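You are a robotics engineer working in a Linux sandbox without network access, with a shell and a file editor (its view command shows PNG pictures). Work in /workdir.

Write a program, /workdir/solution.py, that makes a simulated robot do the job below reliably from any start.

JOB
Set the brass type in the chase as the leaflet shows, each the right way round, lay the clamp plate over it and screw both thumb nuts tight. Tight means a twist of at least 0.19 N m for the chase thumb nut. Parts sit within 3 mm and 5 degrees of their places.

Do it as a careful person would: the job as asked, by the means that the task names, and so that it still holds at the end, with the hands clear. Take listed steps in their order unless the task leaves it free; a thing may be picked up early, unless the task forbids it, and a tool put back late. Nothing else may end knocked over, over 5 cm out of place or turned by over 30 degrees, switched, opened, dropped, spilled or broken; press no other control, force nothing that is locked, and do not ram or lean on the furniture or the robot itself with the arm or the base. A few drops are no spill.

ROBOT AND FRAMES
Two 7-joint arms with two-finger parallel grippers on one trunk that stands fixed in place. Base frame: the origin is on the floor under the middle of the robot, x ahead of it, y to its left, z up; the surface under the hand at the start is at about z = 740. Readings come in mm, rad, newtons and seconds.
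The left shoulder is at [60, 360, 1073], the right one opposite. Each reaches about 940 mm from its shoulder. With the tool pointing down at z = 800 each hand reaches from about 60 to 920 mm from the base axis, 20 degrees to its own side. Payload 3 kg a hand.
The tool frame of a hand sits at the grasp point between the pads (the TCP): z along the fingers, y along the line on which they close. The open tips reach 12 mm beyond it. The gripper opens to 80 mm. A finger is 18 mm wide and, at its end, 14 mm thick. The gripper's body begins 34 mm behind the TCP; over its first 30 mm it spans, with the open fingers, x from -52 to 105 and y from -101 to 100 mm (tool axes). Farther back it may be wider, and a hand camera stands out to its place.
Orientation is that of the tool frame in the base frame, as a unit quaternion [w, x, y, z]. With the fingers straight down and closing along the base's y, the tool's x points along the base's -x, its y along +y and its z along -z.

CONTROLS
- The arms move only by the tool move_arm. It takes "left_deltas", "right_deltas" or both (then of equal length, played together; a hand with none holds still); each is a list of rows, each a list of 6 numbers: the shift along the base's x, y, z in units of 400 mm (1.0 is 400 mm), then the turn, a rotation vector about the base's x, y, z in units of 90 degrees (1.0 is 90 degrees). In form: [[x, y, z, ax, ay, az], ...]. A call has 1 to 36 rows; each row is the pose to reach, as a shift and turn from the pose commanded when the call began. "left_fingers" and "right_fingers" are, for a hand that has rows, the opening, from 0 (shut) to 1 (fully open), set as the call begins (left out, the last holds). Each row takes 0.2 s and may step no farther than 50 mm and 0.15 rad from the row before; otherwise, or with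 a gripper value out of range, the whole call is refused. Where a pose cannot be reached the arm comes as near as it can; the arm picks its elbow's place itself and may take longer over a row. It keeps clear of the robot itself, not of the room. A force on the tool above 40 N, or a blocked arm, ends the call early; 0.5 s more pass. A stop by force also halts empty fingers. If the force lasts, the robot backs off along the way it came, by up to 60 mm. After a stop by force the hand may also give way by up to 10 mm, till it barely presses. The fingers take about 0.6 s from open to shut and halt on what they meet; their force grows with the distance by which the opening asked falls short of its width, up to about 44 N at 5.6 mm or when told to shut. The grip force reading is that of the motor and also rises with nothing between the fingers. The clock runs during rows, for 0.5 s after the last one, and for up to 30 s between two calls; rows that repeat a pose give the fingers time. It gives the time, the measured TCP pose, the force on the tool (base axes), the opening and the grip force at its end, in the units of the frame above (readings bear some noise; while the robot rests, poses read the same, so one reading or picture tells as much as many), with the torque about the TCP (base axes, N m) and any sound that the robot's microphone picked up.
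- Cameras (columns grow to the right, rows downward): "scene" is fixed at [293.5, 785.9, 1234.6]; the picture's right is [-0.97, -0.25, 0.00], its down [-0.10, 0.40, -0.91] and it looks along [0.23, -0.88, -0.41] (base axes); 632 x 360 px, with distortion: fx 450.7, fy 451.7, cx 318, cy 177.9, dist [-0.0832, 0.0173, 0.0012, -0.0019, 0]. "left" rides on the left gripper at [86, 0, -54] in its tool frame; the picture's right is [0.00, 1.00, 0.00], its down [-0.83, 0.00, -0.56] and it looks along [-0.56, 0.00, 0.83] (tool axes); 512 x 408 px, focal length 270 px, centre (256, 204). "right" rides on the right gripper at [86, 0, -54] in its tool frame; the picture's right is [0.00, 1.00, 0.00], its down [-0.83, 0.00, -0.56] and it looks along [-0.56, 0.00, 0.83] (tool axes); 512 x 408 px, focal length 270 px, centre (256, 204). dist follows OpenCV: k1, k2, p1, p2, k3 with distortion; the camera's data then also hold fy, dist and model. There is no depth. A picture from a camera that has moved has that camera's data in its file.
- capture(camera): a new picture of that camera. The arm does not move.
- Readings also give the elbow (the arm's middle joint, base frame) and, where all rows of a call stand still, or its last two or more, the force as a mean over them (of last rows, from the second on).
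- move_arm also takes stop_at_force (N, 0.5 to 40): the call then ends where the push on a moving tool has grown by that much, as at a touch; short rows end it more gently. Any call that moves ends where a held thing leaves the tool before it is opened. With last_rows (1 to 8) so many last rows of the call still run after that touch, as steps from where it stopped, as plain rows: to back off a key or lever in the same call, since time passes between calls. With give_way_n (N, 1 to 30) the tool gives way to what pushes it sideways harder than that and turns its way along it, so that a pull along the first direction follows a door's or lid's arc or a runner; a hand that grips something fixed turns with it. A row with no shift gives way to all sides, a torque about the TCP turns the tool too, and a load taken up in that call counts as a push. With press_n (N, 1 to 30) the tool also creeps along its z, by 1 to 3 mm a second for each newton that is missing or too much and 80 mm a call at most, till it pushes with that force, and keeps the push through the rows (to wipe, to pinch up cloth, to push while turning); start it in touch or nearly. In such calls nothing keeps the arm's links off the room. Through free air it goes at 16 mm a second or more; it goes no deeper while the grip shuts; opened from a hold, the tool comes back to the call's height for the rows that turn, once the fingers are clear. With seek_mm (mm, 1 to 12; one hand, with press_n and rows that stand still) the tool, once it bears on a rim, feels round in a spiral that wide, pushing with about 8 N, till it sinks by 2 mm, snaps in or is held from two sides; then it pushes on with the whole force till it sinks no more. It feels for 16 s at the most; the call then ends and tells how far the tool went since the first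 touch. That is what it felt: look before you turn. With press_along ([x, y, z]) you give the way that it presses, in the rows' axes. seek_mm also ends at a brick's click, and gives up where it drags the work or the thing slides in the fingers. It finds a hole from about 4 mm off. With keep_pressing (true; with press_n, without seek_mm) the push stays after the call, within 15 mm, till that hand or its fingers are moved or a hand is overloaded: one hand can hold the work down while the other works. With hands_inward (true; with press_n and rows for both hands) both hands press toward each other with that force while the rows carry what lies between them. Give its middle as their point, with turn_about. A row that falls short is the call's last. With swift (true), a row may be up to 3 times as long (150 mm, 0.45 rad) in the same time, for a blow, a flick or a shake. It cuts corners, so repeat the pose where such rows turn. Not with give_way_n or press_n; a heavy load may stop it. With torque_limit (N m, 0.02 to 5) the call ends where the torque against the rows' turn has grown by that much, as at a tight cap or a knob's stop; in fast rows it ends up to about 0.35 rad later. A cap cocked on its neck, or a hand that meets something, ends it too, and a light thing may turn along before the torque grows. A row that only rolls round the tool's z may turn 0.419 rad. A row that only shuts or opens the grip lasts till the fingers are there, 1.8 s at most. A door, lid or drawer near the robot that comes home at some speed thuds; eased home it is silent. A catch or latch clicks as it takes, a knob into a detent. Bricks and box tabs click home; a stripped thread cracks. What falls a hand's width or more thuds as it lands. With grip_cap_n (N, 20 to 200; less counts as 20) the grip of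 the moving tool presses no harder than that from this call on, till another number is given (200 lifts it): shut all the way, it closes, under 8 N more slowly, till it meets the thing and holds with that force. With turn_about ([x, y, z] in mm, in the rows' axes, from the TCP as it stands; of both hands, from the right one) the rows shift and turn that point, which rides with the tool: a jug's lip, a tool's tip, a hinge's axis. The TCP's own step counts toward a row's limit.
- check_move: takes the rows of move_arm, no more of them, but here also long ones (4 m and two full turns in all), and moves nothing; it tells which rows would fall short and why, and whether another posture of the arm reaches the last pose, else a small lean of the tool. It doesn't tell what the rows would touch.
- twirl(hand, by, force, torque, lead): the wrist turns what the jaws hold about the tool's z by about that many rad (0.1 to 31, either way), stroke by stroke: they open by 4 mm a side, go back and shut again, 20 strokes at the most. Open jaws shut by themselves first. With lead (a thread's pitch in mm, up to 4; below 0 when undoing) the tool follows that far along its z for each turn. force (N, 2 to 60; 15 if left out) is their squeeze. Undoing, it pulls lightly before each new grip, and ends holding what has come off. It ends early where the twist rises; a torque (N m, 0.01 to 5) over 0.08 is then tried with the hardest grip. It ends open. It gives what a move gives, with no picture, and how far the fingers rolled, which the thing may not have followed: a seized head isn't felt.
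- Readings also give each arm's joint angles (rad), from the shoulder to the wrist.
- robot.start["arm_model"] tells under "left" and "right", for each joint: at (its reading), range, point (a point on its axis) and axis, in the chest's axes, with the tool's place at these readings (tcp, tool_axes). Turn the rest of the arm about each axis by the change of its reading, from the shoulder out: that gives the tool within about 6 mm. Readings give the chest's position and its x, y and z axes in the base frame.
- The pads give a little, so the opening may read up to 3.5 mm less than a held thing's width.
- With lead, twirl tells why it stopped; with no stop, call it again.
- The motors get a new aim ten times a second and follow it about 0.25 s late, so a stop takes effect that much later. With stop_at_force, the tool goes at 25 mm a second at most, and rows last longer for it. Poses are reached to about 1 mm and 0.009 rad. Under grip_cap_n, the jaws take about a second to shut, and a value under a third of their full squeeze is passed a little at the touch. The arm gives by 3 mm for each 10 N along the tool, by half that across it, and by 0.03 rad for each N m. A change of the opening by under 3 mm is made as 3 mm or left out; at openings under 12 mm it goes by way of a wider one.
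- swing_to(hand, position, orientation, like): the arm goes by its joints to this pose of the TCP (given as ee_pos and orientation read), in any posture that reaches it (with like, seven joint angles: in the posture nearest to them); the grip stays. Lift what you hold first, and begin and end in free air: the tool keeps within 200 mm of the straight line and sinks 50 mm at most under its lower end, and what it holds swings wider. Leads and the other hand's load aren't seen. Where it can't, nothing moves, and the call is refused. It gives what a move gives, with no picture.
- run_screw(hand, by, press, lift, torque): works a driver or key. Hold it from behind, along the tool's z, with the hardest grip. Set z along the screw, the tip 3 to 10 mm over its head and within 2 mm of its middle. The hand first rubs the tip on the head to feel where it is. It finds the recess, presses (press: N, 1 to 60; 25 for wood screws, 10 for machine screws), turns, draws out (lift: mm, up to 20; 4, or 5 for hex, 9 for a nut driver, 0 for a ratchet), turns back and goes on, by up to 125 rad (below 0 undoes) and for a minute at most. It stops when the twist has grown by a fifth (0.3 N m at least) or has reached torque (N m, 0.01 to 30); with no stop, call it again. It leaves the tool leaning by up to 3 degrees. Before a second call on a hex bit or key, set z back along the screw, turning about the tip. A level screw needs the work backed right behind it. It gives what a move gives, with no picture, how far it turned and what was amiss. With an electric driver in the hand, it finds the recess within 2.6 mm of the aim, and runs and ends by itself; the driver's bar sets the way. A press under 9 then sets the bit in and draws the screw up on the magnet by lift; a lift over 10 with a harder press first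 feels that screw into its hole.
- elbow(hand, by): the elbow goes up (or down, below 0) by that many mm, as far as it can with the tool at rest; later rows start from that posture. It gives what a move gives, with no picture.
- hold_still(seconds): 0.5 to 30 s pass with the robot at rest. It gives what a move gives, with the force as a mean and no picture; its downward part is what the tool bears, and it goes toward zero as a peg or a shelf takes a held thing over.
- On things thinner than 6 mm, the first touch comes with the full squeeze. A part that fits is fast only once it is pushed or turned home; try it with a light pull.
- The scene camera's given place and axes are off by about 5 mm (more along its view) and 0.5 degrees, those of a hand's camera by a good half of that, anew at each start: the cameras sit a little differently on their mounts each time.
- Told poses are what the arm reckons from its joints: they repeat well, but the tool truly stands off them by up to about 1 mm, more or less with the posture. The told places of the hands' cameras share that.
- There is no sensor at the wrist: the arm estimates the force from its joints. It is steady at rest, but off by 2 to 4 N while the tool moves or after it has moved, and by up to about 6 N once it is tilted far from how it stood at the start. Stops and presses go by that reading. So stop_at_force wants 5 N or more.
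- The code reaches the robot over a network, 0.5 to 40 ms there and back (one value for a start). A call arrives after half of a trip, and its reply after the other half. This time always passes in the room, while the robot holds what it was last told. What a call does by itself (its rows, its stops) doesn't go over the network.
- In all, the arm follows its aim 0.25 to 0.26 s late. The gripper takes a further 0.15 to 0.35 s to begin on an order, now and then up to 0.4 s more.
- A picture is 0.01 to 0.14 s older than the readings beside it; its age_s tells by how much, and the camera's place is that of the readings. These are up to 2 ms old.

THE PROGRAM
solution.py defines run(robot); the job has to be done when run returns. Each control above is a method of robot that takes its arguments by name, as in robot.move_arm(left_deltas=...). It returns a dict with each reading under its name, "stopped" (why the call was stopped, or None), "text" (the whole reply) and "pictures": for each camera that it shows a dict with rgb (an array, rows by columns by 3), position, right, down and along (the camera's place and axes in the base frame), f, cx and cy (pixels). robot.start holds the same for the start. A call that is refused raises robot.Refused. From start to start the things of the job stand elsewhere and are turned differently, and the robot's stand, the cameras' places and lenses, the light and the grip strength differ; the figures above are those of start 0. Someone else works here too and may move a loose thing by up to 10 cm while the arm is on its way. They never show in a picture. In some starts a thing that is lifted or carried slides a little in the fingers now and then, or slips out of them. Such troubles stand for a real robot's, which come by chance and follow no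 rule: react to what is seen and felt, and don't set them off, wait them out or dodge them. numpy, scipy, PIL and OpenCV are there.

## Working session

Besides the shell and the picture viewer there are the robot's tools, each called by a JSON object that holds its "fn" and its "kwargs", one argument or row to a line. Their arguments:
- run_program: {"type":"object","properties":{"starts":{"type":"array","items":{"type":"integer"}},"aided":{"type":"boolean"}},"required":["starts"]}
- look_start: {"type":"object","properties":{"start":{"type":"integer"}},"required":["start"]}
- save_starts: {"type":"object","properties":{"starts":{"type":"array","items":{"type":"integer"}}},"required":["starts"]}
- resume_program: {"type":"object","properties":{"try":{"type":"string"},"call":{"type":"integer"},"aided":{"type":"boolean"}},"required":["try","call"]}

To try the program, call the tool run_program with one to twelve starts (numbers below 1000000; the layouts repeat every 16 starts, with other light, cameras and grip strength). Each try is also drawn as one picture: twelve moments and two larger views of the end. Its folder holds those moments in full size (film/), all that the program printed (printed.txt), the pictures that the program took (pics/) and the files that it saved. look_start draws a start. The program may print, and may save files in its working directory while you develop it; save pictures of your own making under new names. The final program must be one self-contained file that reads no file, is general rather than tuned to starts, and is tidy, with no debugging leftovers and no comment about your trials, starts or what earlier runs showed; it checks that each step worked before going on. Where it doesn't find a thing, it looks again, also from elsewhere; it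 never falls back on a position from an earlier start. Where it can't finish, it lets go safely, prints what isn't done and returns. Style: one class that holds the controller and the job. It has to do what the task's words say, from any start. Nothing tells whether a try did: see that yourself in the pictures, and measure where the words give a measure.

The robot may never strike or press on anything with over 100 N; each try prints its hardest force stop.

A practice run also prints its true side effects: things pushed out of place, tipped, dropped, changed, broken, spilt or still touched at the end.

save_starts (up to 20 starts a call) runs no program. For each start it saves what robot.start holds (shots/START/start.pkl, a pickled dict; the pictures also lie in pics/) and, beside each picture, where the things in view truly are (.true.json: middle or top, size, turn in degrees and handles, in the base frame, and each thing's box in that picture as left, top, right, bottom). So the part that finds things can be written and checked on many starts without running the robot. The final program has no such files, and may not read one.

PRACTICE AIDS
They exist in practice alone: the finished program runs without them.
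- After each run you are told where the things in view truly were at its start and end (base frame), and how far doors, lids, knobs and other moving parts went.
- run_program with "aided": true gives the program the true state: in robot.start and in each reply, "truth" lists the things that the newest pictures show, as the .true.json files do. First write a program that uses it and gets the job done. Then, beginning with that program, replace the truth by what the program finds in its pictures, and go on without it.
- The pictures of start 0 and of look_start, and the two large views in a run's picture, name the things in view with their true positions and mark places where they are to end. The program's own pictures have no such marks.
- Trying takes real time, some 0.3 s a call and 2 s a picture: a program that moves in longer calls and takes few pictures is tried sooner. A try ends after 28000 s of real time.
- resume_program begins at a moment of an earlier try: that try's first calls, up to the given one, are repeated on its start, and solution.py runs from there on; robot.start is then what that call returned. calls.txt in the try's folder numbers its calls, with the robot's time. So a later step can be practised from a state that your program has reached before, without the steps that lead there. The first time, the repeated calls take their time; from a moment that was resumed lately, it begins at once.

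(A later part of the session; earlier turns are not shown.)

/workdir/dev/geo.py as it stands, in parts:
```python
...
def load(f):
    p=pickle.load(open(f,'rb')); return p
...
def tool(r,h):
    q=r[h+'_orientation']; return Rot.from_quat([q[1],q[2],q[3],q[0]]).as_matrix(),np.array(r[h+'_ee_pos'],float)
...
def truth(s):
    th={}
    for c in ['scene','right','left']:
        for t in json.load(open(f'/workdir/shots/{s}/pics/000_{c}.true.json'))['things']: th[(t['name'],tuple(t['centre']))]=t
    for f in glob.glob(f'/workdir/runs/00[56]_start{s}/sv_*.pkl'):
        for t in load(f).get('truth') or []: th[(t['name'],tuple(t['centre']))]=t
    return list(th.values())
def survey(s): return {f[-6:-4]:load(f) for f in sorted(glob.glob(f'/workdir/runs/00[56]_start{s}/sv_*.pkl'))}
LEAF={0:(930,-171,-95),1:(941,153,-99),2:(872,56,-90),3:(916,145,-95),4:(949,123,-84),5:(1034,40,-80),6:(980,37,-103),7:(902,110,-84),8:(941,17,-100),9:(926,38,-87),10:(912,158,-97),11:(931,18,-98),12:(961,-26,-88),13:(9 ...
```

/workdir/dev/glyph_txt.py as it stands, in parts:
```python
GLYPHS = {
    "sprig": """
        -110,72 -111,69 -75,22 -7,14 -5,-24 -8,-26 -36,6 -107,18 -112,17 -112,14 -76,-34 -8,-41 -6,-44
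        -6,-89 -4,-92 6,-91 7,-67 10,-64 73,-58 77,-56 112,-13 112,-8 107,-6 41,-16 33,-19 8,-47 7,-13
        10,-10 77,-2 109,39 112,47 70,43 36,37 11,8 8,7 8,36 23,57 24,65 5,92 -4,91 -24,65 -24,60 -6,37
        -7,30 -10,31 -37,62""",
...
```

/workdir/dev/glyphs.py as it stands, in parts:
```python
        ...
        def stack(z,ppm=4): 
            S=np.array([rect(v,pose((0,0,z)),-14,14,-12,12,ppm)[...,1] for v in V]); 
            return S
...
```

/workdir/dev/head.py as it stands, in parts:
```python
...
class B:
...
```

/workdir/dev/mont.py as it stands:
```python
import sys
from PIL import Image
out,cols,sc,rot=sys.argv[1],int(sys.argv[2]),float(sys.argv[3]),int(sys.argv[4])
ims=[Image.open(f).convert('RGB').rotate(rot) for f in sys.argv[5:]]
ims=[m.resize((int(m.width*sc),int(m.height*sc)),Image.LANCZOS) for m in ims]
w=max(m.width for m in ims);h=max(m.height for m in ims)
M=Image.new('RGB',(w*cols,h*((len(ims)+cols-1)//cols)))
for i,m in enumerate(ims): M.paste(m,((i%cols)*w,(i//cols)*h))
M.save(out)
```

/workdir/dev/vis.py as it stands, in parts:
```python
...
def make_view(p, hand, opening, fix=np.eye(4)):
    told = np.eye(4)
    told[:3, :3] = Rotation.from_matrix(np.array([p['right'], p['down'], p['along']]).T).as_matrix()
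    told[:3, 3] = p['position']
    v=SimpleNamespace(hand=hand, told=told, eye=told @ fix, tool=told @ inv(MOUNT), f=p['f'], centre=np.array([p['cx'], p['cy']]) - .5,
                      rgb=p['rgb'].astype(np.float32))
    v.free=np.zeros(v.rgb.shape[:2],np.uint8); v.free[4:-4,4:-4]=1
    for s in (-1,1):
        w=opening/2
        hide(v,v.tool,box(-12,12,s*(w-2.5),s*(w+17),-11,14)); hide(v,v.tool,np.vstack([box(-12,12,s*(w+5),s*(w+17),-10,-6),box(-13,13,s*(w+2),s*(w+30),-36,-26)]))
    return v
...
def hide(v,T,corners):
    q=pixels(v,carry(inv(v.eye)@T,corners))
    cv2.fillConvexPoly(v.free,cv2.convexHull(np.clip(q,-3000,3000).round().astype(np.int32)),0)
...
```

```bash
mkdir -p /workdir/src; cd /workdir; cat > src/a_head.py <<'E'
"""Set the brass type in the chase, lay the clamp plate over it and screw both thumb nuts tight.

Lengths are in mm, angles in rad, and poses are 4 x 4 matrices. A part's frame lies in the middle
of its underside, with x along the row of type, y away from the chase's red stripe and z up.
"""
from itertools import product
from types import SimpleNamespace

import cv2
import numpy as np
from numpy.linalg import inv, norm
from scipy.spatial.transform import Rotation

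# The parts. ROW is the leaflet's order, from the chase's +x end on, with every face upright.
ROW = ("sprig", "T", "E", "A", "tea")
WIDTH = {"sprig": 25.8, "T": 18.8, "E": 16.8, "A": 20.8, "tea": 23.8, "N": 22.4, "S": 15.0}
FACE = 23.1  # height of a piece of type
FLOOR, WALL, POCKET = 10.0, 14.5, 54.6  # the chase's pocket: floor, top of its wall, half length
SEAT, STUD, STUD_TIP = 15.8, 78.0, 29.0  # underside of the clamped plate; place and top of a stud
LEAD = 1.0  # of the studs' thread
TIGHT = 0.19  # N m
TABLE = 740.0  # roughly; each hand measures it on the chase

# The faces of the type as seen from above: outlines in tenths of a mm, parted by ";".
E
cat dev/glyph_txt.py >> src/a_head.py; cat > src/b_vision.py <<'E'


# ---------------------------------------------------------------------------------- geometry

def pose(xyz=(0, 0, 0), turn=(0, 0, 0)):
    T = np.eye(4)
    T[:3, :3] = Rotation.from_rotvec(turn).as_matrix()
    T[:3, 3] = xyz
    return T


def flat(x=0.0, y=0.0, z=0.0, yaw=0.0):
    return pose((x, y, z), (0, 0, yaw))


def upright(x=0.0, y=0.0, z=0.0, yaw=0.0, pitch=0.0):
    """A tool pose with the fingers down; a pitch above 0 swings them away from the camera."""
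    return flat(x, y, z, yaw) @ pose(turn=(0, np.pi - pitch, 0))


def raised(T, by):
    return flat(z=by) @ T


def yaw_of(T):
    return np.arctan2(-T[0, 1], T[1, 1])


def tilt_of(T):
    return np.arccos(np.clip(T[2, 2], -1, 1))


def turn_of(T):
    return Rotation.from_matrix(T[:3, :3]).as_rotvec()


def wrap(angle):
    return (angle + np.pi) % (2 * np.pi) - np.pi


def apart(A, B):
    return norm(A[:2, 3] - B[:2, 3])


def carry(T, points):
    return np.asarray(points, float) @ T[:3, :3].T + T[:3, 3]


def corners(box):
    return np.array(list(product(box[0:2], box[2:4], box[4:6])), float)


def grid(x0, x1, y0, y1, step, z=0.0):
    x, y = np.meshgrid(np.linspace(x0, x1, round((x1 - x0) / step) + 1),
                       np.linspace(y0, y1, round((y1 - y0) / step) + 1))
    return np.stack([x, y, np.full_like(x, z)], -1)


def fingers(opening):
    """The two fingers as boxes (x0, x1, y0, y1, z0, z1) in the tool frame."""
    w = opening / 2
    return [(-9, 9, w, w + 14, -9, 12), (-11, 11, w + 2, w + 28, -34, -9),
            (-9, 9, -w - 14, -w, -9, 12), (-11, 11, -w - 28, -w - 2, -34, -9)]


PALM = [(-52, 105, -101, 101, -64, -34), (-70, 125, -105, 105, -220, -64)]
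MOUNT = np.array([[0, -0.8268, -0.5625, 86.0], [1, 0, 0, 0], [0, -0.5625, 0.8268, -54.3],
                  [0, 0, 0, 1]])  # a hand camera (right, down, along) in the tool frame
SHEET = pose((0, 0, 19.3), (np.radians(62), 0, 0))  # the leaflet's page, from its long red stripe
PAGE = (-310, 110, -18, 280, -2, 0)

BOXES = {kind: [(-w / 2, w / 2, -15, 15, 0, 5.5), (-w / 2, w / 2, -11, 11, 5.5, FACE)]
         for kind, w in WIDTH.items()}
BOXES["nut"] = [(-12, 12, -12, 12, 0, 11)]
BOXES["plate"] = [(-96, 96, -24, 24, 0, 6)]
BOXES["rest"] = [(-70, 70, -30, 30, 0, 8), (-70, -58, -30, 30, 0, 18), (58, 70, -30, 30, 0, 18)]
BOXES["chase"] = [(-110, 110, -45, 45, 0, FLOOR), (-60, 60, -21, 21, 0, WALL),
                  (-90, 90, -16, 16, 0, 15.5), (75, 81, -3, 3, 0, STUD_TIP),
                  (-81, -75, -3, 3, 0, STUD_TIP)]
TOPS = {kind: np.vstack([grid(*box[:4], 4, box[5]).reshape(-1, 3) for box in boxes])
        for kind, boxes in BOXES.items()}
TOPS["leaflet"] = carry(SHEET, grid(*PAGE[:4], 8).reshape(-1, 3))


def gap(tool, boxes, points):
    """The least distance from boxes that ride on the tool to any of the points."""
    local = carry(inv(tool), points[norm(points - tool[:3, 3], axis=1) < 300])
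    return min(norm(np.maximum(np.maximum(box[0::2] - local, local - box[1::2]), 0), axis=1)
               .min(initial=100.0) for box in boxes)


# ------------------------------------------------------------------------------- edge models
# An edge is a row: point (3), direction (3), way out of its face (3), change of colour that way
# (3), whether the wall below must be seen (1) or hidden (-1), and the radius of its rounding.

DARKER, LESS_RED, LESS_BRASS = (-0.33, -0.34, -0.33), (-1, 0.7, 0.3), (-0.3, -0.3, 1)
LESS_GREY, LESS_BRIGHT = (-0.5, 0, -0.5), (-0.8, -0.2, 0)


def rim(x0, x1, y0, y1, z, change, wall=0, hollow=False, radius=0.0):
    rows = []
    ends = np.array([(x0, y0, z), (x1, y0, z), (x1, y1, z), (x0, y1, z)], float)
    ends = ends[::-1] if hollow else ends
    for a, b in zip(ends, np.roll(ends, -1, 0)):
        length = norm(b - a)
        d = (b - a) / length
        for s in np.linspace(1.5, length - 1.5, int(np.clip(length, 6, 20 + length / 3))):
            rows.append([*(a + s * d), *d, d[1], -d[0], 0, *change, wall, radius])
    return np.array(rows)


def ring(x, r, z, change, count, hollow=False):
    a = np.arange(count) * 2 * np.pi / count
    s = -1 if hollow else 1
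    return np.array([[x + r * u, r * v, z, -s * v, s * u, 0, s * u, s * v, 0, *change, 0, 0]
                     for u, v in zip(np.cos(a), np.sin(a))])


def outline(box):
    """The edges at which a brass box's side faces stand out against what lies behind."""
    sides = []
    for k in range(4):
        T = flat(yaw=k * np.pi / 2) @ pose(turn=(np.pi / 2, 0, 0))
        local = carry(inv(T), corners(box))
        (x0, y0, _), (x1, y1, z) = local.min(0), local.max(0)
        edges = rim(x0, x1, y0, y1, z, LESS_BRASS, wall=-1)
        edges[:, :9] = carry(T, edges[:, :9].reshape(-1, 3)).reshape(-1, 9)
        sides.append(edges)
    return np.vstack(sides)


def foot_ring(r, count):
    """The lower edge of a round brass thing."""
    edges = ring(0, r, 0, LESS_BRASS, count)
    edges[:, 6:9] = 0, 0, -1
    return edges


EDGES = {kind: outline(BOXES[kind][0]) for kind in WIDTH}
EDGES["nut"] = np.vstack([ring(0, 12.8, 11, LESS_BRIGHT, 60), foot_ring(12.8, 60),
                          ring(0, 3.1, 11, LESS_BRIGHT, 20, hollow=True)])
EDGES["plate"] = np.vstack([rim(-96, 96, -24, 24, 6, LESS_GREY),
                            rim(-54.8, 54.8, -11.8, 11.8, 6, LESS_GREY, hollow=True)]
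                           + [ring(x, 3.7, 6, LESS_GREY, 20, hollow=True) for x in (-STUD, STUD)])
EDGES["base"] = np.vstack([rim(-100.1, 100.1, -42.1, -33.9, 10.2, LESS_RED),
                           rim(-108.6, 108.6, -43.6, 43.6, 8.6, LESS_RED, wall=-1, radius=1.4)])
EDGES["chase"] = np.vstack([EDGES["base"], rim(-60, 60, -21, 21, WALL, DARKER, wall=1),
                            rim(-POCKET, POCKET, -15.6, 15.6, WALL, DARKER, wall=1, hollow=True),
                            rim(66.1, 89.9, -15.9, 15.9, 15.5, DARKER, wall=1),
                            rim(-89.9, -66.1, -15.9, 15.9, 15.5, DARKER, wall=1)])
EDGES["page"] = np.vstack([rim(*PAGE[:4], 0, LESS_BRIGHT), rim(-77.5, 77.5, -3.1, 3.1, 0, LESS_RED)])


def draw_face(outlines):
    """A face as a picture of 12 pixels a mm."""
    image = np.zeros((289, 337), np.uint8)
    parts = [np.array([point.split(",") for point in part.split()], float) * 1.2 + (168, 144)
             for part in outlines.split(";")]
    cv2.fillPoly(image, [(part * 16).round().astype(np.int32) for part in parts], 255, shift=4)
    return image.astype(np.float32) / 255


FACES = {kind: draw_face(outlines) for kind, outlines in GLYPHS.items()}


# ------------------------------------------------------------------------------------ vision

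def make_view(picture, opening, fix):
    """A hand camera's picture, with its pose, even colours and a mask of what the fingers hide."""
    told = np.eye(4)
    told[:3, :3] = Rotation.from_matrix(
        np.array([picture["right"], picture["down"], picture["along"]]).T).as_matrix()
    told[:3, 3] = picture["position"]
    rgb = picture["rgb"].astype(np.float32)
    colours = rgb[::4, ::4].reshape(-1, 3)
    r, g, b = colours.T
    teal = (g > 1.18 * r) & (b > 1.08 * r) & (g > 30)
    if teal.sum() > 300:
        rgb *= np.float32([80, 115, 110]) / np.median(colours[teal], 0)
    view = SimpleNamespace(told=told, eye=told @ fix, rgb=rgb, f=picture["f"],
                           centre=np.array([picture["cx"], picture["cy"]]) - 0.5,
                           free=np.zeros(rgb.shape[:2], np.uint8))
    view.free[4:-4, 4:-4] = 1
    return without(view, view.eye @ inv(MOUNT), fingers(opening), 2.5)


def pixels(view, points):
    """Where points, given in the camera's frame, lie in the picture."""
    return points[..., :2] / np.maximum(points[..., 2:], 1.0) * view.f + view.centre


def sample(image, at, how=cv2.INTER_LINEAR):
    at = np.atleast_3d(at[None] if at.ndim == 2 else at).astype(np.float32)
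    return cv2.remap(image, at[..., 0], at[..., 1], how)


def unhidden(view, at):
    return sample(view.free, at, cv2.INTER_NEAREST).reshape(at.shape[:-1]) > 0


def flatten(view, image, T, points):
    """The picture as it falls on points of the frame T."""
    return sample(image, pixels(view, carry(inv(view.eye) @ T, points)))


def without(view, T, boxes, margin=1.0):
    """The view with these boxes of the frame T masked out."""
    view = SimpleNamespace(**{**vars(view), "free": view.free.copy()})
    for box in boxes:
        grown = corners(np.add(box, (-margin, margin) * 3))
        lines = np.linspace(grown[:, None], grown[None], 12).reshape(-1, 3)
        points = carry(inv(view.eye) @ T, lines)
        if (points[:, 2] > 15).any():
            at = pixels(view, points[points[:, 2] > 15]).round().astype(np.int32)
            cv2.fillConvexPoly(view.free, cv2.convexHull(at), 0)
    return view


def find_edges(view, M, edges, reach):
    """Seek the edges of a thing at M (camera frame) within reach pixels of where they are due.

    Gives a function that tells, for another M, by how many pixels each edge is missed, and the
    number of edges that should be seen.
    """
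    P = carry(M, edges[:, :3])
    along, out = edges[:, 3:6] @ M[:3, :3].T, edges[:, 6:9] @ M[:3, :3].T
    across = np.cross(along, P)
    across /= norm(across, axis=1, keepdims=True)
    across *= np.where((across * out).sum(1, keepdims=True) < 0, -1, 1)
    P += across * edges[:, 13:]
    back = -P / norm(P, axis=1, keepdims=True)
    wall, facing = edges[:, 12], (back * out).sum(1)
    due = ((P[:, 2] > 20) & ((back * np.cross(out, along)).sum(1) > 0.15)
           & np.where(wall > 0, facing > 0.25, (wall == 0) | (facing < -0.08))
           & unhidden(view, pixels(view, P)))
    if not due.any():
        return lambda M: np.zeros(0), 0
    P, normal = P[due], across[due, :2] / norm(across[due, :2], axis=1, keepdims=True)
    at, steps = pixels(view, P), np.arange(-reach - 1, reach + 1.01, 0.25)
    line = at[:, None] + normal[:, None] * steps[:, None]
    aside = normal[:, None, ::-1] * (0.8, -0.8)
    colours = sum(sample(view.rgb, line + k * aside, cv2.INTER_CUBIC) for k in (-1, 0, 1)) / 3
    profile = (colours * edges[due, None, 9:12]).sum(2)
    slope = profile[:, 6:] - profile[:, :-6]
    k = slope[:, 1:-1].argmax(1) + 1
    a, b, c = (slope[np.arange(len(k)), k + i] for i in (-1, 0, 1))
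    offset = steps[k + 3] + 0.125 * (a - c) / np.minimum(a - 2 * b + c, -1e-6)
    found = (b > 4) & (b >= a) & (b >= c)
    own, at, normal = carry(inv(M), P[found]), (at + normal * offset[:, None])[found], normal[found]
    return lambda M: ((pixels(view, carry(M, own)) - at) * normal).sum(1), int(due.sum())


def stencil(kind, points, blur):
    return sample(cv2.GaussianBlur(FACES[kind], (0, 0), blur * 12), points[..., :2] * 12 + (168, 144))


def compare_face(view, M, kind):
    """A function that tells, for poses near M (camera frame), how the picture differs from a face."""
    points = grid(-14, 14, -12, 12, 0.4, FACE)
    at = pixels(view, carry(M, [(0, 0, FACE), (1, 0, FACE), (0, 1, FACE)]))
    spread = grid(-3.2, 3.2, -3.2, 3.2, 0.4)[..., :2] @ (at[1:] - at[0])
    lens = np.exp(-(spread ** 2).sum(-1) / (2 * 0.9 ** 2)).astype(np.float32)
    sharp = stencil(kind, points, 0.15)
    due = ((cv2.GaussianBlur(sharp, (0, 0), 3) > 0.1) & (abs(points[..., 1]) < 10.6)
           & (abs(points[..., 0]) < WIDTH[kind] / 2 - 0.4))
    seen = due & unhidden(view, pixels(view, carry(M, points)))
    if seen.sum() < 0.6 * due.sum():
        return lambda M: np.full(1, 2.0)
    points, wanted = points[seen], cv2.filter2D(sharp, -1, lens)[seen]
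    red = np.ascontiguousarray(view.rgb[..., 0])

    def even(values):
        return (values - values.mean()) / (values.std() + 1e-3)

    return lambda M: even(sample(red, pixels(view, carry(M, points)), cv2.INTER_CUBIC)[0]) - even(wanted)


def solve(misfit, x, sigma, rounds=3):
    """Least squares that shrugs off misfits well over 1; sigma is the spread expected of x."""
    steps = np.diag(np.where(sigma > 0.24, 0.1, 0.002))
    for _ in range(rounds):
        r = misfit(x)
        J = np.stack([(misfit(x + d) - misfit(x - d)) / (2 * d.sum()) for d in steps], 1) * sigma
        w = 1 / (1 + r ** 2)
        x = x - sigma * np.linalg.solve(J.T @ (J * w[:, None]) + np.eye(len(x)),
                                        J.T @ (w * r) + x / sigma)
    return x


def fit(view, kind, T, sigma, reaches=(3, 2, 1.5)):
    """Refine the pose T of a thing by its edges and its face; sigma: 3 shifts and 3 turns.

    Gives the pose and a score up to 1: how like the face it is, or the share of its edges seen.
    """
    sigma = np.array(sigma, float)
    loose = np.flatnonzero(sigma)
    middle = flat(z=15 if kind in WIDTH else 5)
    before, after = inv(view.eye) @ T @ middle, inv(middle)

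    def place(x):
        change = np.zeros(6)
        change[loose] = x
        return before @ pose(change[:3], change[3:]) @ after

    x = np.zeros(len(loose))
    for reach in reaches:
        edges, due = find_edges(view, place(x), EDGES[kind], reach)
        face = compare_face(view, place(x), kind) if kind in WIDTH else lambda M: np.zeros(0)

        def misfit(x):
            M = place(x)
            return np.concatenate([edges(M) / (reach / 3), face(M) / 1.2])

        x = solve(misfit, x, sigma[loose])
    M = place(x)
    if kind in WIDTH:
        return view.eye @ M, 1 - np.mean(face(M) ** 2) / 2
    return view.eye @ M, (abs(edges(M)) < 0.8).sum() / max(due, 30)


def calibrate(views, chase):
    """From views of the chase all round: how the camera sits on its mount, the chase, a score."""
    def place(x):
        C, fix = chase @ flat(*x[6:10]), pose(x[:3], x[3:6])
        return [inv(view.told @ fix @ pose(e[:3], e[3:])) @ C
                for view, e in zip(views, x[10:].reshape(-1, 6))]

    sigma = np.array([2.5] * 3 + [0.006] * 3 + [5, 5, 5, 0.05]
                     + ([0.25] * 3 + [0.0007] * 3) * len(views))
    x = np.zeros(len(sigma))
    for reach in (14, 8, 4, 3, 2, 1.5):
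        model = EDGES["base" if reach > 3 else "chase"]
        found = [find_edges(view, M, model, reach) for view, M in zip(views, place(x))]

        def misses(x):
            return np.concatenate([edges(M) for (edges, _), M in zip(found, place(x))])

        x = solve(lambda x: misses(x) / (reach / 3), x, sigma)
    score = (abs(misses(x)) < 0.8).sum() / max(sum(due for _, due in found), 100)
    return pose(x[:3], x[3:6]), chase @ flat(*x[6:10]), score


def make_template(kind):
    """What a thing's top looks like, as a picture, its mm per pixel and its height."""
    if kind in WIDTH:
        half = (WIDTH[kind] / 2 - 0.5) // 0.75 * 0.75
        return stencil(kind, grid(-half, half, -10.5, 10.5, 0.75), 0.7), 0.75, FACE
    if kind == "nut":
        r = norm(grid(-15, 15, -15, 15, 0.75), axis=2)
        return cv2.GaussianBlur(np.float32((r < 13) & (r > 3.1)), (0, 0), 1.2), 0.75, 11
    x, y, _ = np.moveaxis(abs(grid(-105, 105, -33, 33, 3)), 2, 0)
    frame = (x < 96) & (y < 24) & ((x > 55) | (y > 12))
    return cv2.GaussianBlur(np.float32(frame), (0, 0), 0.8), 3, 6


TEMPLATES = {kind: make_template(kind) for kind in (*WIDTH, "nut", "plate")}


def match(view, kind, poses, reach):
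    """The best place for a thing's top within reach mm of these poses, and its likeness."""
    template, step, top = TEMPLATES[kind]
    n = round(reach / step)
    y, x = (np.array(template.shape) // 2 + n) * step
    points = grid(-x, x, -y, y, step, top)
    image = view.rgb[..., ::2].min(2) if kind == "plate" else view.rgb[..., 0]
    image = np.where(view.free, image, np.float32(70))
    best = poses[0], -1.0
    for T in poses:
        scores = cv2.matchTemplate(flatten(view, image, T, points), template, cv2.TM_CCOEFF_NORMED)
        _, score, _, (i, j) = cv2.minMaxLoc(scores)
        if score > best[1]:
            best = T @ flat((i - n) * step, (j - n) * step), score
    return best


def all_round(T, step, span=360):
    return [T @ flat(yaw=yaw) for yaw in np.radians(np.arange(0, span, step))]


WORKSPACE = grid(200, 1100, -650, 650, 2)


def red_stripes(view, z, length):
    """Both poses, on the plane z, of each red stripe that has about this length there."""
    r, g, b = np.moveaxis(view.rgb, 2, 0)
    red = np.float32((r > 1.9 * g) & (r > 1.9 * b) & (r > 50)) * view.free
    mask = np.uint8(flatten(view, red, flat(z=z), WORKSPACE) > 0.4)
    for contour in cv2.findContours(mask, cv2.RETR_EXTERNAL, cv2.CHAIN_APPROX_SIMPLE)[0]:
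        middle, size, angle = cv2.minAreaRect(contour)
        if abs(2 * max(size) / length - 1) < 0.09 and 2 * min(size) < 25:
            x, y = WORKSPACE[0, 0, :2] + 2 * np.array(middle)
            yield from all_round(flat(x, y, z, np.radians(angle + 90 * (size[1] > size[0]))), 180)


def brass_spots(view, z):
    """The places on the plane z where something small and brassy is seen."""
    r, g, b = np.moveaxis(view.rgb, 2, 0)
    brass = np.clip((np.minimum(r, g) - b) / (g + 20), 0, 0.4) * view.free
    near = cv2.GaussianBlur(flatten(view, brass, flat(z=z), WORKSPACE), (0, 0), 3)
    peaks = ((near >= cv2.dilate(near, np.ones((9, 9), np.uint8))) & (near > 0.12)
             & (near > 1.5 * cv2.GaussianBlur(near, (0, 0), 9)))
    return WORKSPACE[peaks][:, :2]


def name_brass(view, T):
    """Which piece of type or nut stands near T: its kind, pose and score."""
    nut, likeness = match(view, "nut", [T], 10)
    if likeness > 0.7:
        nut, score = fit(view, "nut", nut, (2, 2, 0, 0, 0, 0))
        if score > 0.6:
            return "nut", nut, (likeness + score) / 2
    turns = all_round(T, 10)
    rough = sorted(((kind, *match(view, kind, turns, 9)) for kind in WIDTH), key=lambda m: -m[2])
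    fitted = [(kind, *fit(view, kind, guess, (2, 2, 0, 0, 0, 0.15), (2, 1.5)))
              for kind, guess, _ in rough[:3]]
    return max(fitted, key=lambda f: f[2])
E
cat > dev/lib.py <<'E'
import pickle,glob,sys,time
exec(open('/workdir/src/a_head.py').read()+open('/workdir/src/b_vision.py').read())
np.set_printoptions(precision=2,suppress=True,linewidth=200)
def pv(f,fix=np.eye(4)):
    p=pickle.load(open(f,'rb')); v=make_view(p,p['reply'][p['hand']+'_gripper_width'],fix); v.raw=p; v.hand=p['hand']; return v
def six(T): return np.r_[T[:3,3],np.degrees(turn_of(T))]
def overlay(v,items,scale=2):
    im=np.clip(v.rgb*np.where(v.free,1,.6)[...,None],0,255); im=(255*(im/255)**.7).astype(np.uint8)
    im=cv2.resize(im,None,fx=scale,fy=scale,interpolation=cv2.INTER_CUBIC)
    for k,T in items:
        for q in pixels(v,carry(inv(v.eye)@T,EDGES[k][:,:3])): cv2.circle(im,tuple(int(a) for a in np.round((q+.5)*scale-.5)),0 if scale<3 else 1,(255,0,255),-1)
    return im
def save(f,im): cv2.imwrite(f,im[...,::-1])
E
cat > dev/t3.py <<'E'
import sys; sys.path.insert(0,'dev')
from lib import *
run='runs/008_start1'; FIX={};CH={}
for h in ('left','right'):
    V=[pv(f) for f in sorted(glob.glob(f'{run}/{h}_cal*.pkl'))]; t=time.time()
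    FIX[h],CH[h],q=calibrate(V,flat(590,100,740,-np.pi/2)); print(h,q,six(FIX[h]),six(CH[h]),time.time()-t)
pickle.dump((FIX,CH),open('/tmp/cal.pkl','wb'))
def toolof(v): return v.told@inv(MOUNT)
for k,h in dict(sprig='right',T='left',E='right',A='left',tea='left').items():
    print(k)
    G=upright(-2,0,19,np.pi if h=='right' else 0)
    for s in ['3shut','4up','5over','6low','7set']:
        v=pv(f'{run}/{k}_{s}.pkl',FIX[h]); t=time.time()
        T0=toolof(v)@inv(G)
        T,l=match(v,k,[T0@flat(z=15)@pose(turn=(0,a,0))@flat(z=-15) for a in np.radians([0,-10,10])],8)
        T,sc=fit(v,k,T,(3,2,3,.01,.15,.01),(4,2,1.5))
        print('   ',s,round(l,2),round(sc,3),six(inv(T0)@T), 'in chase' ,six(inv(CH[h])@T)[:3] if s>'5' else '', T[2,3]-CH[h][2,3] if s<'4' else '')
    v=pv(f'{run}/{k}_8left.pkl',FIX[h]); C,q=fit(v,'chase',CH[h],(.8,.8,.8,0,0,.004))
    T,l=match(v,k,[C@flat(*(inv(C)@T)[:2,3],10)],4); T,sc=fit(v,k,T,(2,2,3,.03,.03,.05))
    print('  left',round(q,2),six(inv(CH[h])@C),round(sc,2),six(inv(C)@T))
E
python3 dev/t3.py
```

```text
left 0.934940855323021 [-1.47  0.62 -1.67 -0.28  0.13  0.  ] [589.8   99.86 739.32  -0.    -0.   -90.16] 0.3197464942932129
right 0.9315257352941176 [-2.63  2.37 -1.03 -0.15 -0.39  0.25] [589.68  98.95 741.28   0.     0.   -89.93] 0.31672167778015137
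sprig
    3shut 0.78 0.89 [-0.62 -0.08  0.87  0.27  0.5  -0.21] in chase  0.289353160666451
    4up 0.74 0.842 [-0.74 -0.09  0.77  0.26  0.56 -0.2 ] in chase  
    5over 0.78 0.898 [-0.56 -0.13  0.93  0.22  0.48 -0.27] in chase [41.73 -0.56 61.1 ] 
    6low 0.79 0.908 [-1.82 -0.15  0.31  0.16  1.07 -0.31] in chase [40.49 -0.08 18.45] 
    7set 0.79 0.908 [-0.55 -0.02  1.    0.47  0.7  -0.19] in chase [41.52  0.16 10.49] 
  left 0.97 [-0.23 -0.12  0.13 -0.    0.    0.03] 0.95 [41.52 -0.14 10.79 -0.84  0.85  0.16]
T
    3shut 0.66 -1.0 [ 1.33 -0.13 -1.9   0.01 -3.54 -0.07] in chase  -1.0198618611132133
    4up 0.7 -1.0 [ 0.33 -0.15 -1.07  0.02 -2.38  0.01] in chase  
    5over 0.67 -1.0 [ 1.02 -0.12 -1.48 -0.02 -3.98 -0.  ] in chase [20.34  0.66 59.5 ] 
    6low 0.65 -1.0 [ 0.92 -0.23 -2.65  0.06 -4.06 -0.05] in chase [20.14  0.52 33.82] 
    7set 0.71 -1.0 [-2.29  0.05  0.74  0.16  1.95 -0.16] in chase [16.7   0.65 11.38] 
  left 0.81 [-0.57 -0.02 -0.23  0.    0.   -0.02] 0.96 [18.64  0.61 10.74  0.07  0.44  0.05]
E
    3shut 0.62 0.926 [-1.41 -0.01  1.17  0.28  0.17 -0.35] in chase  -0.262545857647865
    4up 0.61 0.905 [-1.62 -0.11  1.05  0.02  0.19 -0.11] in chase  
    5over 0.62 0.911 [-1.69 -0.11  0.98  0.04  0.12 -0.09] in chase [-1.75 -0.21 60.92] 
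    6low 0.6 0.909 [-1.69 -0.05  1.    0.19  0.2  -0.24] in chase [-1.34 -0.2  35.53] 
    7set 0.64 0.93 [-0.96 -0.1   1.48  0.11  0.15 -0.2 ] in chase [-0.58  0.11  9.68] 
  left 0.96 [ 0.23 -0.43 -0.96 -0.    0.   -0.03] 0.96 [-0.36  0.84 11.02  1.23 -0.87 -0.65]
A
    3shut 0.75 0.932 [-0.2  -0.14  0.05  0.28 -0.1   0.17] in chase  0.26312853986098617
    4up 0.74 0.943 [-0.16 -0.06  0.03  0.43 -0.1   0.15] in chase  
    5over 0.77 0.938 [ 0.   -0.14 -0.03  0.22 -0.31  0.08] in chase [-18.34   0.83  61.02] 
    6low 0.57 0.952 [-1.29 -0.06  0.61  0.35  0.24 -0.11] in chase [-19.54   0.69  36.45] 
    7set 0.68 0.941 [ 1.31 -0.11 -0.59  0.36 -1.07  0.19] in chase [-17.06   0.83  14.23] 
  left 0.88 [-0.28  0.06  0.11 -0.    0.   -0.03] 0.95 [-17.94  -0.89  10.26  -1.06  -0.47  -0.53]
tea
    3shut 0.77 0.9 [ 0.1  -0.17 -0.4   0.13 -0.18  0.  ] in chase  0.5844795347660465
    4up 0.75 0.885 [ 0.34 -0.17 -0.55  0.01 -0.17 -0.21] in chase  
    5over 0.78 0.909 [ 0.4  -0.23 -0.53  0.07 -0.34 -0.07] in chase [-42.     0.18  60.7 ] 
    6low 0.65 0.829 [-2.25 -0.37  0.67 -0.21  0.98 -0.08] in chase [-44.18   0.08  37.27] 
    7set 0.8 0.925 [-2.88 -0.17  1.29  0.22  0.57 -0.06] in chase [-45.34   0.68  11.95] 
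  left 0.86 [ 0.11 -0.08  0.19  0.   -0.   -0.05] 0.95 [-41.97   0.73  11.07   0.62  -0.64   0.18]
```

```bash
cd /workdir; python3 - <<'E'
s=open('src/b_vision.py').read()
s=s.replace('''    """A hand camera's picture, with its pose, even colours and a mask of what the fingers hide."""''','''    """A hand camera's picture with its pose, even colours and masks of what is hidden in it."""''')
s=s.replace('''    return without(view, view.eye @ inv(MOUNT), fingers(opening), 2.5)
''','''    view = without(view, told @ inv(MOUNT), fingers(opening))
    view.past_fingers = view.free
    return view
''')
s=s.replace('''def unhidden(view, at):
    return sample(view.free, at, cv2.INTER_NEAREST).reshape(at.shape[:-1]) > 0''','''def inside(mask, at):
    return sample(mask, at, cv2.INTER_NEAREST).reshape(at.shape[:-1]) > 0''')
s=s.replace("unhidden(view, pixels(view, P)))","inside(view.free, pixels(view, P)))").replace("unhidden(view, pixels(view, carry(M, points)))","inside(view.past_fingers, pixels(view, carry(M, points)))")
s=s.replace('''    x = np.zeros(len(loose))
    for reach in reaches:
''','''    x = np.zeros(len(loose))
    if kind in WIDTH:
        face = compare_face(view, place(x), kind)
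        x = solve(lambda x: face(place(x)) / 1.2, x, sigma[loose], rounds=5)
    for reach in reaches:
''').replace("reaches=(3, 2, 1.5)","reaches=(2, 1.5)").replace("(2, 2, 0, 0, 0, 0.15), (2, 1.5))","(2, 2, 0, 0, 0, 0.15), (1.5,))").replace('''fit(view, "nut", nut, (2, 2, 0, 0, 0, 0))''','''fit(view, "nut", nut, (2, 2, 0, 0, 0, 0), (3, 2, 1.5))''').replace("np.where(view.free, image","np.where(view.past_fingers, image")
open('src/b_vision.py','w').write(s)
s=open('dev/t3.py').read()
s=s.replace("T,sc=fit(v,k,T,(3,2,3,.01,.15,.01),(4,2,1.5))","v=without(v,CH[h],[(-55,55,-15,15,10,33)]) if s>'5' else v; T,sc=fit(v,k,T,(3,2,3,.01,.15,.01))")
s=s.replace("C,q=fit(v,'chase'","C,q=fit(without(v,CH[h],[(-55,55,-15,15,10,33)]),'chase'")
open('dev/t3.py','w').write(s)
E
python3 dev/t3.py
```

```text
left 0.9355275022542832 [-1.48  0.6  -1.68 -0.29  0.13  0.01] [589.8   99.86 739.33  -0.    -0.   -90.17] 0.35063958168029785
right 0.9298245614035088 [-2.66  2.31 -1.   -0.16 -0.38  0.23] [589.67  98.96 741.23   0.     0.   -89.89] 0.34581923484802246
sprig
    3shut 0.87 0.892 [-0.64 -0.06  0.81  0.31  0.53 -0.2 ] in chase  0.27637948976439475
    4up 0.84 0.852 [-0.7  -0.11  0.74  0.21  0.54 -0.17] in chase  
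    5over 0.87 0.899 [-1.39 -0.15  0.44  0.19  0.81 -0.18] in chase [40.91 -0.6  60.66] 
    6low 0.89 0.909 [-1.06 -0.12  0.65  0.23  0.78 -0.17] in chase [41.27 -0.07 18.84] 
    7set 0.88 0.907 [-1.31 -0.12  0.55  0.26  0.97 -0.21] in chase [40.77  0.04 10.09] 
  left 0.97 [-0.22 -0.14  0.06  0.   -0.    0.02] 0.95 [41.66 -0.18 11.01 -0.95  0.8   0.14]
T
    3shut 0.84 0.946 [-0.72 -0.25 -0.43 -0.25 -0.22 -0.32] in chase  0.43857453399698443
    4up 0.86 0.945 [-0.56 -0.16 -0.54 -0.09 -0.19 -0.1 ] in chase  
    5over 0.82 0.918 [-0.09 -0.2  -0.67 -0.14 -0.72 -0.15] in chase [19.23  0.57 60.3 ] 
    6low 0.81 0.93 [-0.14 -0.31 -0.67 -0.4  -0.56 -0.25] in chase [19.07  0.43 35.78] 
    7set 0.87 0.949 [-1.05 -0.22 -0.27 -0.2   0.13 -0.32] in chase [17.95  0.39 10.37] 
  left 0.94 [-0.57 -0.03 -0.24  0.   -0.   -0.02] 0.96 [18.6   0.61 10.8   0.09  0.38  0.03]
E
    3shut 0.78 0.935 [-1.33 -0.08  1.19  0.24  0.21 -0.24] in chase  -0.19574316792852642
    4up 0.76 0.917 [-1.49 -0.11  1.11  0.15  0.29 -0.14] in chase  
    5over 0.77 0.918 [-1.78 -0.13  0.93  0.11  0.33  0.1 ] in chase [-1.83 -0.23 60.91] 
    6low 0.77 0.918 [-1.41 -0.06  1.15  0.27  0.3   0.  ] in chase [-1.05 -0.21 35.73] 
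    7set 0.79 0.935 [-0.61 -0.12  1.59  0.05 -0.08  0.14] in chase [-0.22  0.09  9.83] 
  left 0.96 [ 0.16 -0.43 -0.95 -0.   -0.   -0.04] 0.96 [-0.13  0.75 11.11  0.99 -1.06 -0.51]
A
    3shut 0.8 0.934 [-0.26 -0.1   0.09  0.38 -0.09  0.06] in chase  0.29827817478746965
    4up 0.79 0.944 [-0.16 -0.08  0.04  0.44 -0.14  0.1 ] in chase  
    5over 0.84 0.941 [ 0.43 -0.15 -0.22  0.3  -0.53  0.02] in chase [-17.91   0.82  60.82] 
    6low 0.64 0.954 [ 0.16 -0.2  -0.1   0.18 -0.37 -0.27] in chase [-18.09   0.54  35.73] 
    7set 0.7 0.943 [ 0.51 -0.14 -0.16  0.34 -0.86  0.04] in chase [-17.86   0.8   14.65] 
  left 0.93 [-0.28  0.06  0.13 -0.   -0.   -0.02] 0.95 [-17.86  -0.9   10.09  -1.07  -0.35  -0.61]
tea
    3shut 0.86 0.903 [ 0.13 -0.16 -0.42  0.08 -0.16 -0.13] in chase  0.5540477138822553
    4up 0.83 0.886 [ 0.3  -0.17 -0.51  0.06 -0.21 -0.15] in chase  
    5over 0.86 0.911 [ 0.75 -0.22 -0.71  0.01 -0.44 -0.22] in chase [-41.65   0.19  60.52] 
    6low 0.73 0.847 [ 0.15 -0.28 -0.55 -0.12  0.22 -0.16] in chase [-41.77   0.18  36.04] 
    7set 0.89 0.938 [ 0.29 -0.23 -0.35 -0.03 -0.39 -0.3 ] in chase [-42.17   0.63  10.3 ] 
  left 0.94 [ 0.11 -0.1   0.17  0.   -0.   -0.05] 0.95 [-42.19   0.68  11.27   0.48  -0.5    0.18]
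```

```bash
cd /workdir; cat > dev/t4.py <<'E'
import sys; sys.path.insert(0,'dev')
from lib import *
import geo
def chase_in(v):
    return [fit(v,'base',T@flat(0,38,-10.2),(6,6,3,0,0,.04),(8,4,2,1.5)) for T in red_stripes(v,TABLE+10.2,200)]
def leaf_in(v):
    out=[]
    for T in red_stripes(v,TABLE+19.3,155):
        S,q=fit(v,'page',T@flat(z=-19.3)@SHEET,(5,5,5,.02,.02,.02),(10,6,3,2)); out.append((S@inv(SHEET),q))
    return out
for s in range(16):
    TR={t['name']:t for t in geo.truth(s)}; C=np.array(TR['type chase']['centre']); P=np.array(TR['clamp plate']['centre'])
    st=pickle.load(open(f'shots/{s}/start.pkl','rb'))
    V={n:make_view(p,80,np.eye(4)) for n,p in list(geo.survey(s).items())+[('s'+h[0],st['pictures'][h]) for h in ('left','right')] if n!='r3'}
    L=geo.LEAF[s]
    print(s,'chase',' '.join(f"{n}:{q:.2f}"+('' if norm(T[:2,3]-C[:2])<10 and abs(wrap(yaw_of(T)+np.pi/2))<.1 else 'X') for n,v in V.items() for T,q in chase_in(v)))
    o=[(n,T,q) for n,v in V.items() for T,q in leaf_in(v)]
    print('   leaf',' '.join(f"{n}:{q:.2f}({(T@flat(-100.6,88))[0,3]-L[0]:.0f},{(T@flat(-100.6,88))[1,3]-L[1]:.0f},{T[2,3]-740:.0f},{np.degrees(yaw_of(T))-L[2]:.0f})" for n,T,q in o if q>.1))
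    if s in (2,5):
        n,T,q=max(o,key=lambda a:a[2]); save(f'/tmp/leaf{s}.png',overlay(V[n],[('page',T@SHEET)]))
E
python3 dev/t4.py; python3 dev/mont.py /tmp/m.png 2 .9 0 /tmp/leaf2.png /tmp/leaf5.png
```

```text
0 chase l2:0.65X l2:0.99 r2:0.57X r2:0.98 sr:0.61X sr:1.00
   leaf r1:0.99(3,1,3,0) r2:0.99(1,3,5,1) sr:0.99(10,-2,2,-2)
1 chase l0:0.64X l0:1.00 l2:1.00X l2:0.98 r2:1.00X r2:0.99 sl:0.60X sl:1.00 sr:0.68X sr:1.00
   leaf l2:0.99(1,-0,-8,0) r2:0.55(67,198,-1,-13) r2:0.97(-3,7,-3,1) sr:0.62(67,202,1,-13)
2 chase l2:0.99X l2:0.98 r0:0.64X r0:1.00 r2:1.00X r2:1.00 sr:0.59X sr:1.00
   leaf l2:0.97(4,-1,4,0) r0:0.30(-242,64,8,4) r1:0.92(3,8,-2,1) r2:0.98(1,3,2,1) sl:0.28(-240,77,15,1) sr:0.63(54,208,-1,-15) sr:0.92(3,5,3,1)
3 chase l2:0.58X l2:0.99 r2:0.57X r2:0.95 sl:0.59X sl:1.00
   leaf l1:0.52(-413,-121,-9,185) l1:0.37(-228,80,-3,5) l1:1.00(-7,1,-3,1) l2:0.99(-4,1,-6,1) r2:0.52(52,186,6,-13) r2:0.99(0,3,-1,0) sl:0.97(-7,1,-3,0) sr:0.57(-237,25,8,5)
4 chase l2:0.57X l2:0.98 r2:0.58X r2:1.00
   leaf l1:0.52(-434,-100,-7,174) l1:0.37(-251,103,-0,-6) l2:1.00(6,-1,-6,0) r2:0.46(35,193,-3,-17) r2:0.93(-3,-1,3,-0) sl:0.89(5,2,-4,-0)
5 chase l2:0.54X l2:0.99 r2:0.54X r2:0.98 sl:0.82X sl:1.00
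   leaf r2:0.92(6,8,-4,1) sr:0.65(24,202,-5,-18) sr:0.41(-478,-73,15,170) sr:0.46(-293,144,-11,-10) sr:0.87(-1,3,-0,2)
6 chase l2:0.58X l2:0.94 r2:0.59X r2:0.95 sl:0.60X sl:0.97 sr:0.60X sr:0.94
   leaf l2:0.98(-0,1,-1,0) r2:0.97(0,4,-3,0) sr:0.76(-4,5,0,0)
7 chase l0:0.70X l0:1.00 l2:1.00X l2:0.99 r2:1.00X r2:1.00 sl:0.67X sl:1.00
   leaf l2:0.98(1,4,-1,1) r0:0.33(-272,26,9,-6) r1:0.97(1,10,-3,2) r2:0.97(-2,4,5,1) sr:0.94(2,8,-2,1)
8 chase l0:0.72X l0:1.00 l2:1.00X l2:0.99 r0:0.71X r0:0.99 r2:1.00X r2:1.00 sl:0.60X sl:1.00
   leaf l2:0.99(-5,-1,1,1) r2:0.99(3,-0,-2,1) sl:0.99(-6,-0,2,1) sr:0.65(81,197,1,-13) sr:0.94(10,6,-8,1)
9 chase l0:0.72X l0:1.00 l2:1.00X l2:1.00 r2:1.00X r2:0.99 sl:0.67X sl:1.00
   leaf l2:0.98(-2,-0,1,-1) r1:0.87(-1,-2,-4,-0) r2:1.00(-5,-4,-2,-0)
10 chase l0:0.74X l0:1.00 l2:0.99X l2:0.99 r2:0.99X r2:0.98
   leaf l1:1.00(-2,1,-1,0) l2:0.99(-0,1,-4,0) r0:0.30(-278,-34,7,6) r2:0.58(67,201,-0,-13) r2:0.97(-2,4,3,-0) sl:0.98(-3,2,-1,0) sr:0.97(3,11,-4,0)
11 chase l0:0.71X l0:1.00 l2:1.00X l2:0.99 r2:1.00X r2:1.00
   leaf l2:0.98(0,4,1,0) r1:0.96(3,5,-6,1) r2:0.98(1,2,-4,1) sr:0.87(5,8,-8,2)
12 chase l2:0.62X l2:1.00 r2:0.57X r2:0.99 sl:0.67X sl:1.00 sr:0.64X sr:0.98
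   leaf l2:0.98(-0,3,1,0) r2:0.99(-2,1,-7,1) sr:0.98(-2,0,-5,0)
13 chase l2:1.00X l2:0.99 r0:0.63X r0:1.00 r2:1.00X r2:0.99 sl:0.63X sl:1.00
   leaf l0:0.23(-283,232,6,-14) l2:0.96(-0,-5,-1,-1) r1:0.97(2,1,-3,1) r2:0.98(3,0,-0,0) sl:0.99(1,-10,1,-2) sr:1.00(1,1,-1,1)
14 chase l2:0.59X l2:1.00 r2:0.54X r2:1.00 sl:0.60X sl:1.00 sr:0.72X sr:1.00
   leaf r1:0.39(-449,-127,2,180) r1:0.38(-266,79,-5,-0) r1:0.93(21,-89,-1,-10) sr:0.93(24,-93,-2,-11)
15 chase l2:1.00X l2:0.99 r0:0.64X r0:1.00 r2:1.00X r2:0.99 sl:0.56X sl:1.00
   leaf l0:0.27(-286,43,-2,13) l2:0.98(-1,2,-0,0) r1:0.92(5,10,-14,1) r2:0.50(81,180,-0,-13) r2:0.99(4,2,-8,1) sl:0.99(-0,3,-2,1) sr:1.00(2,1,-4,-0)
```

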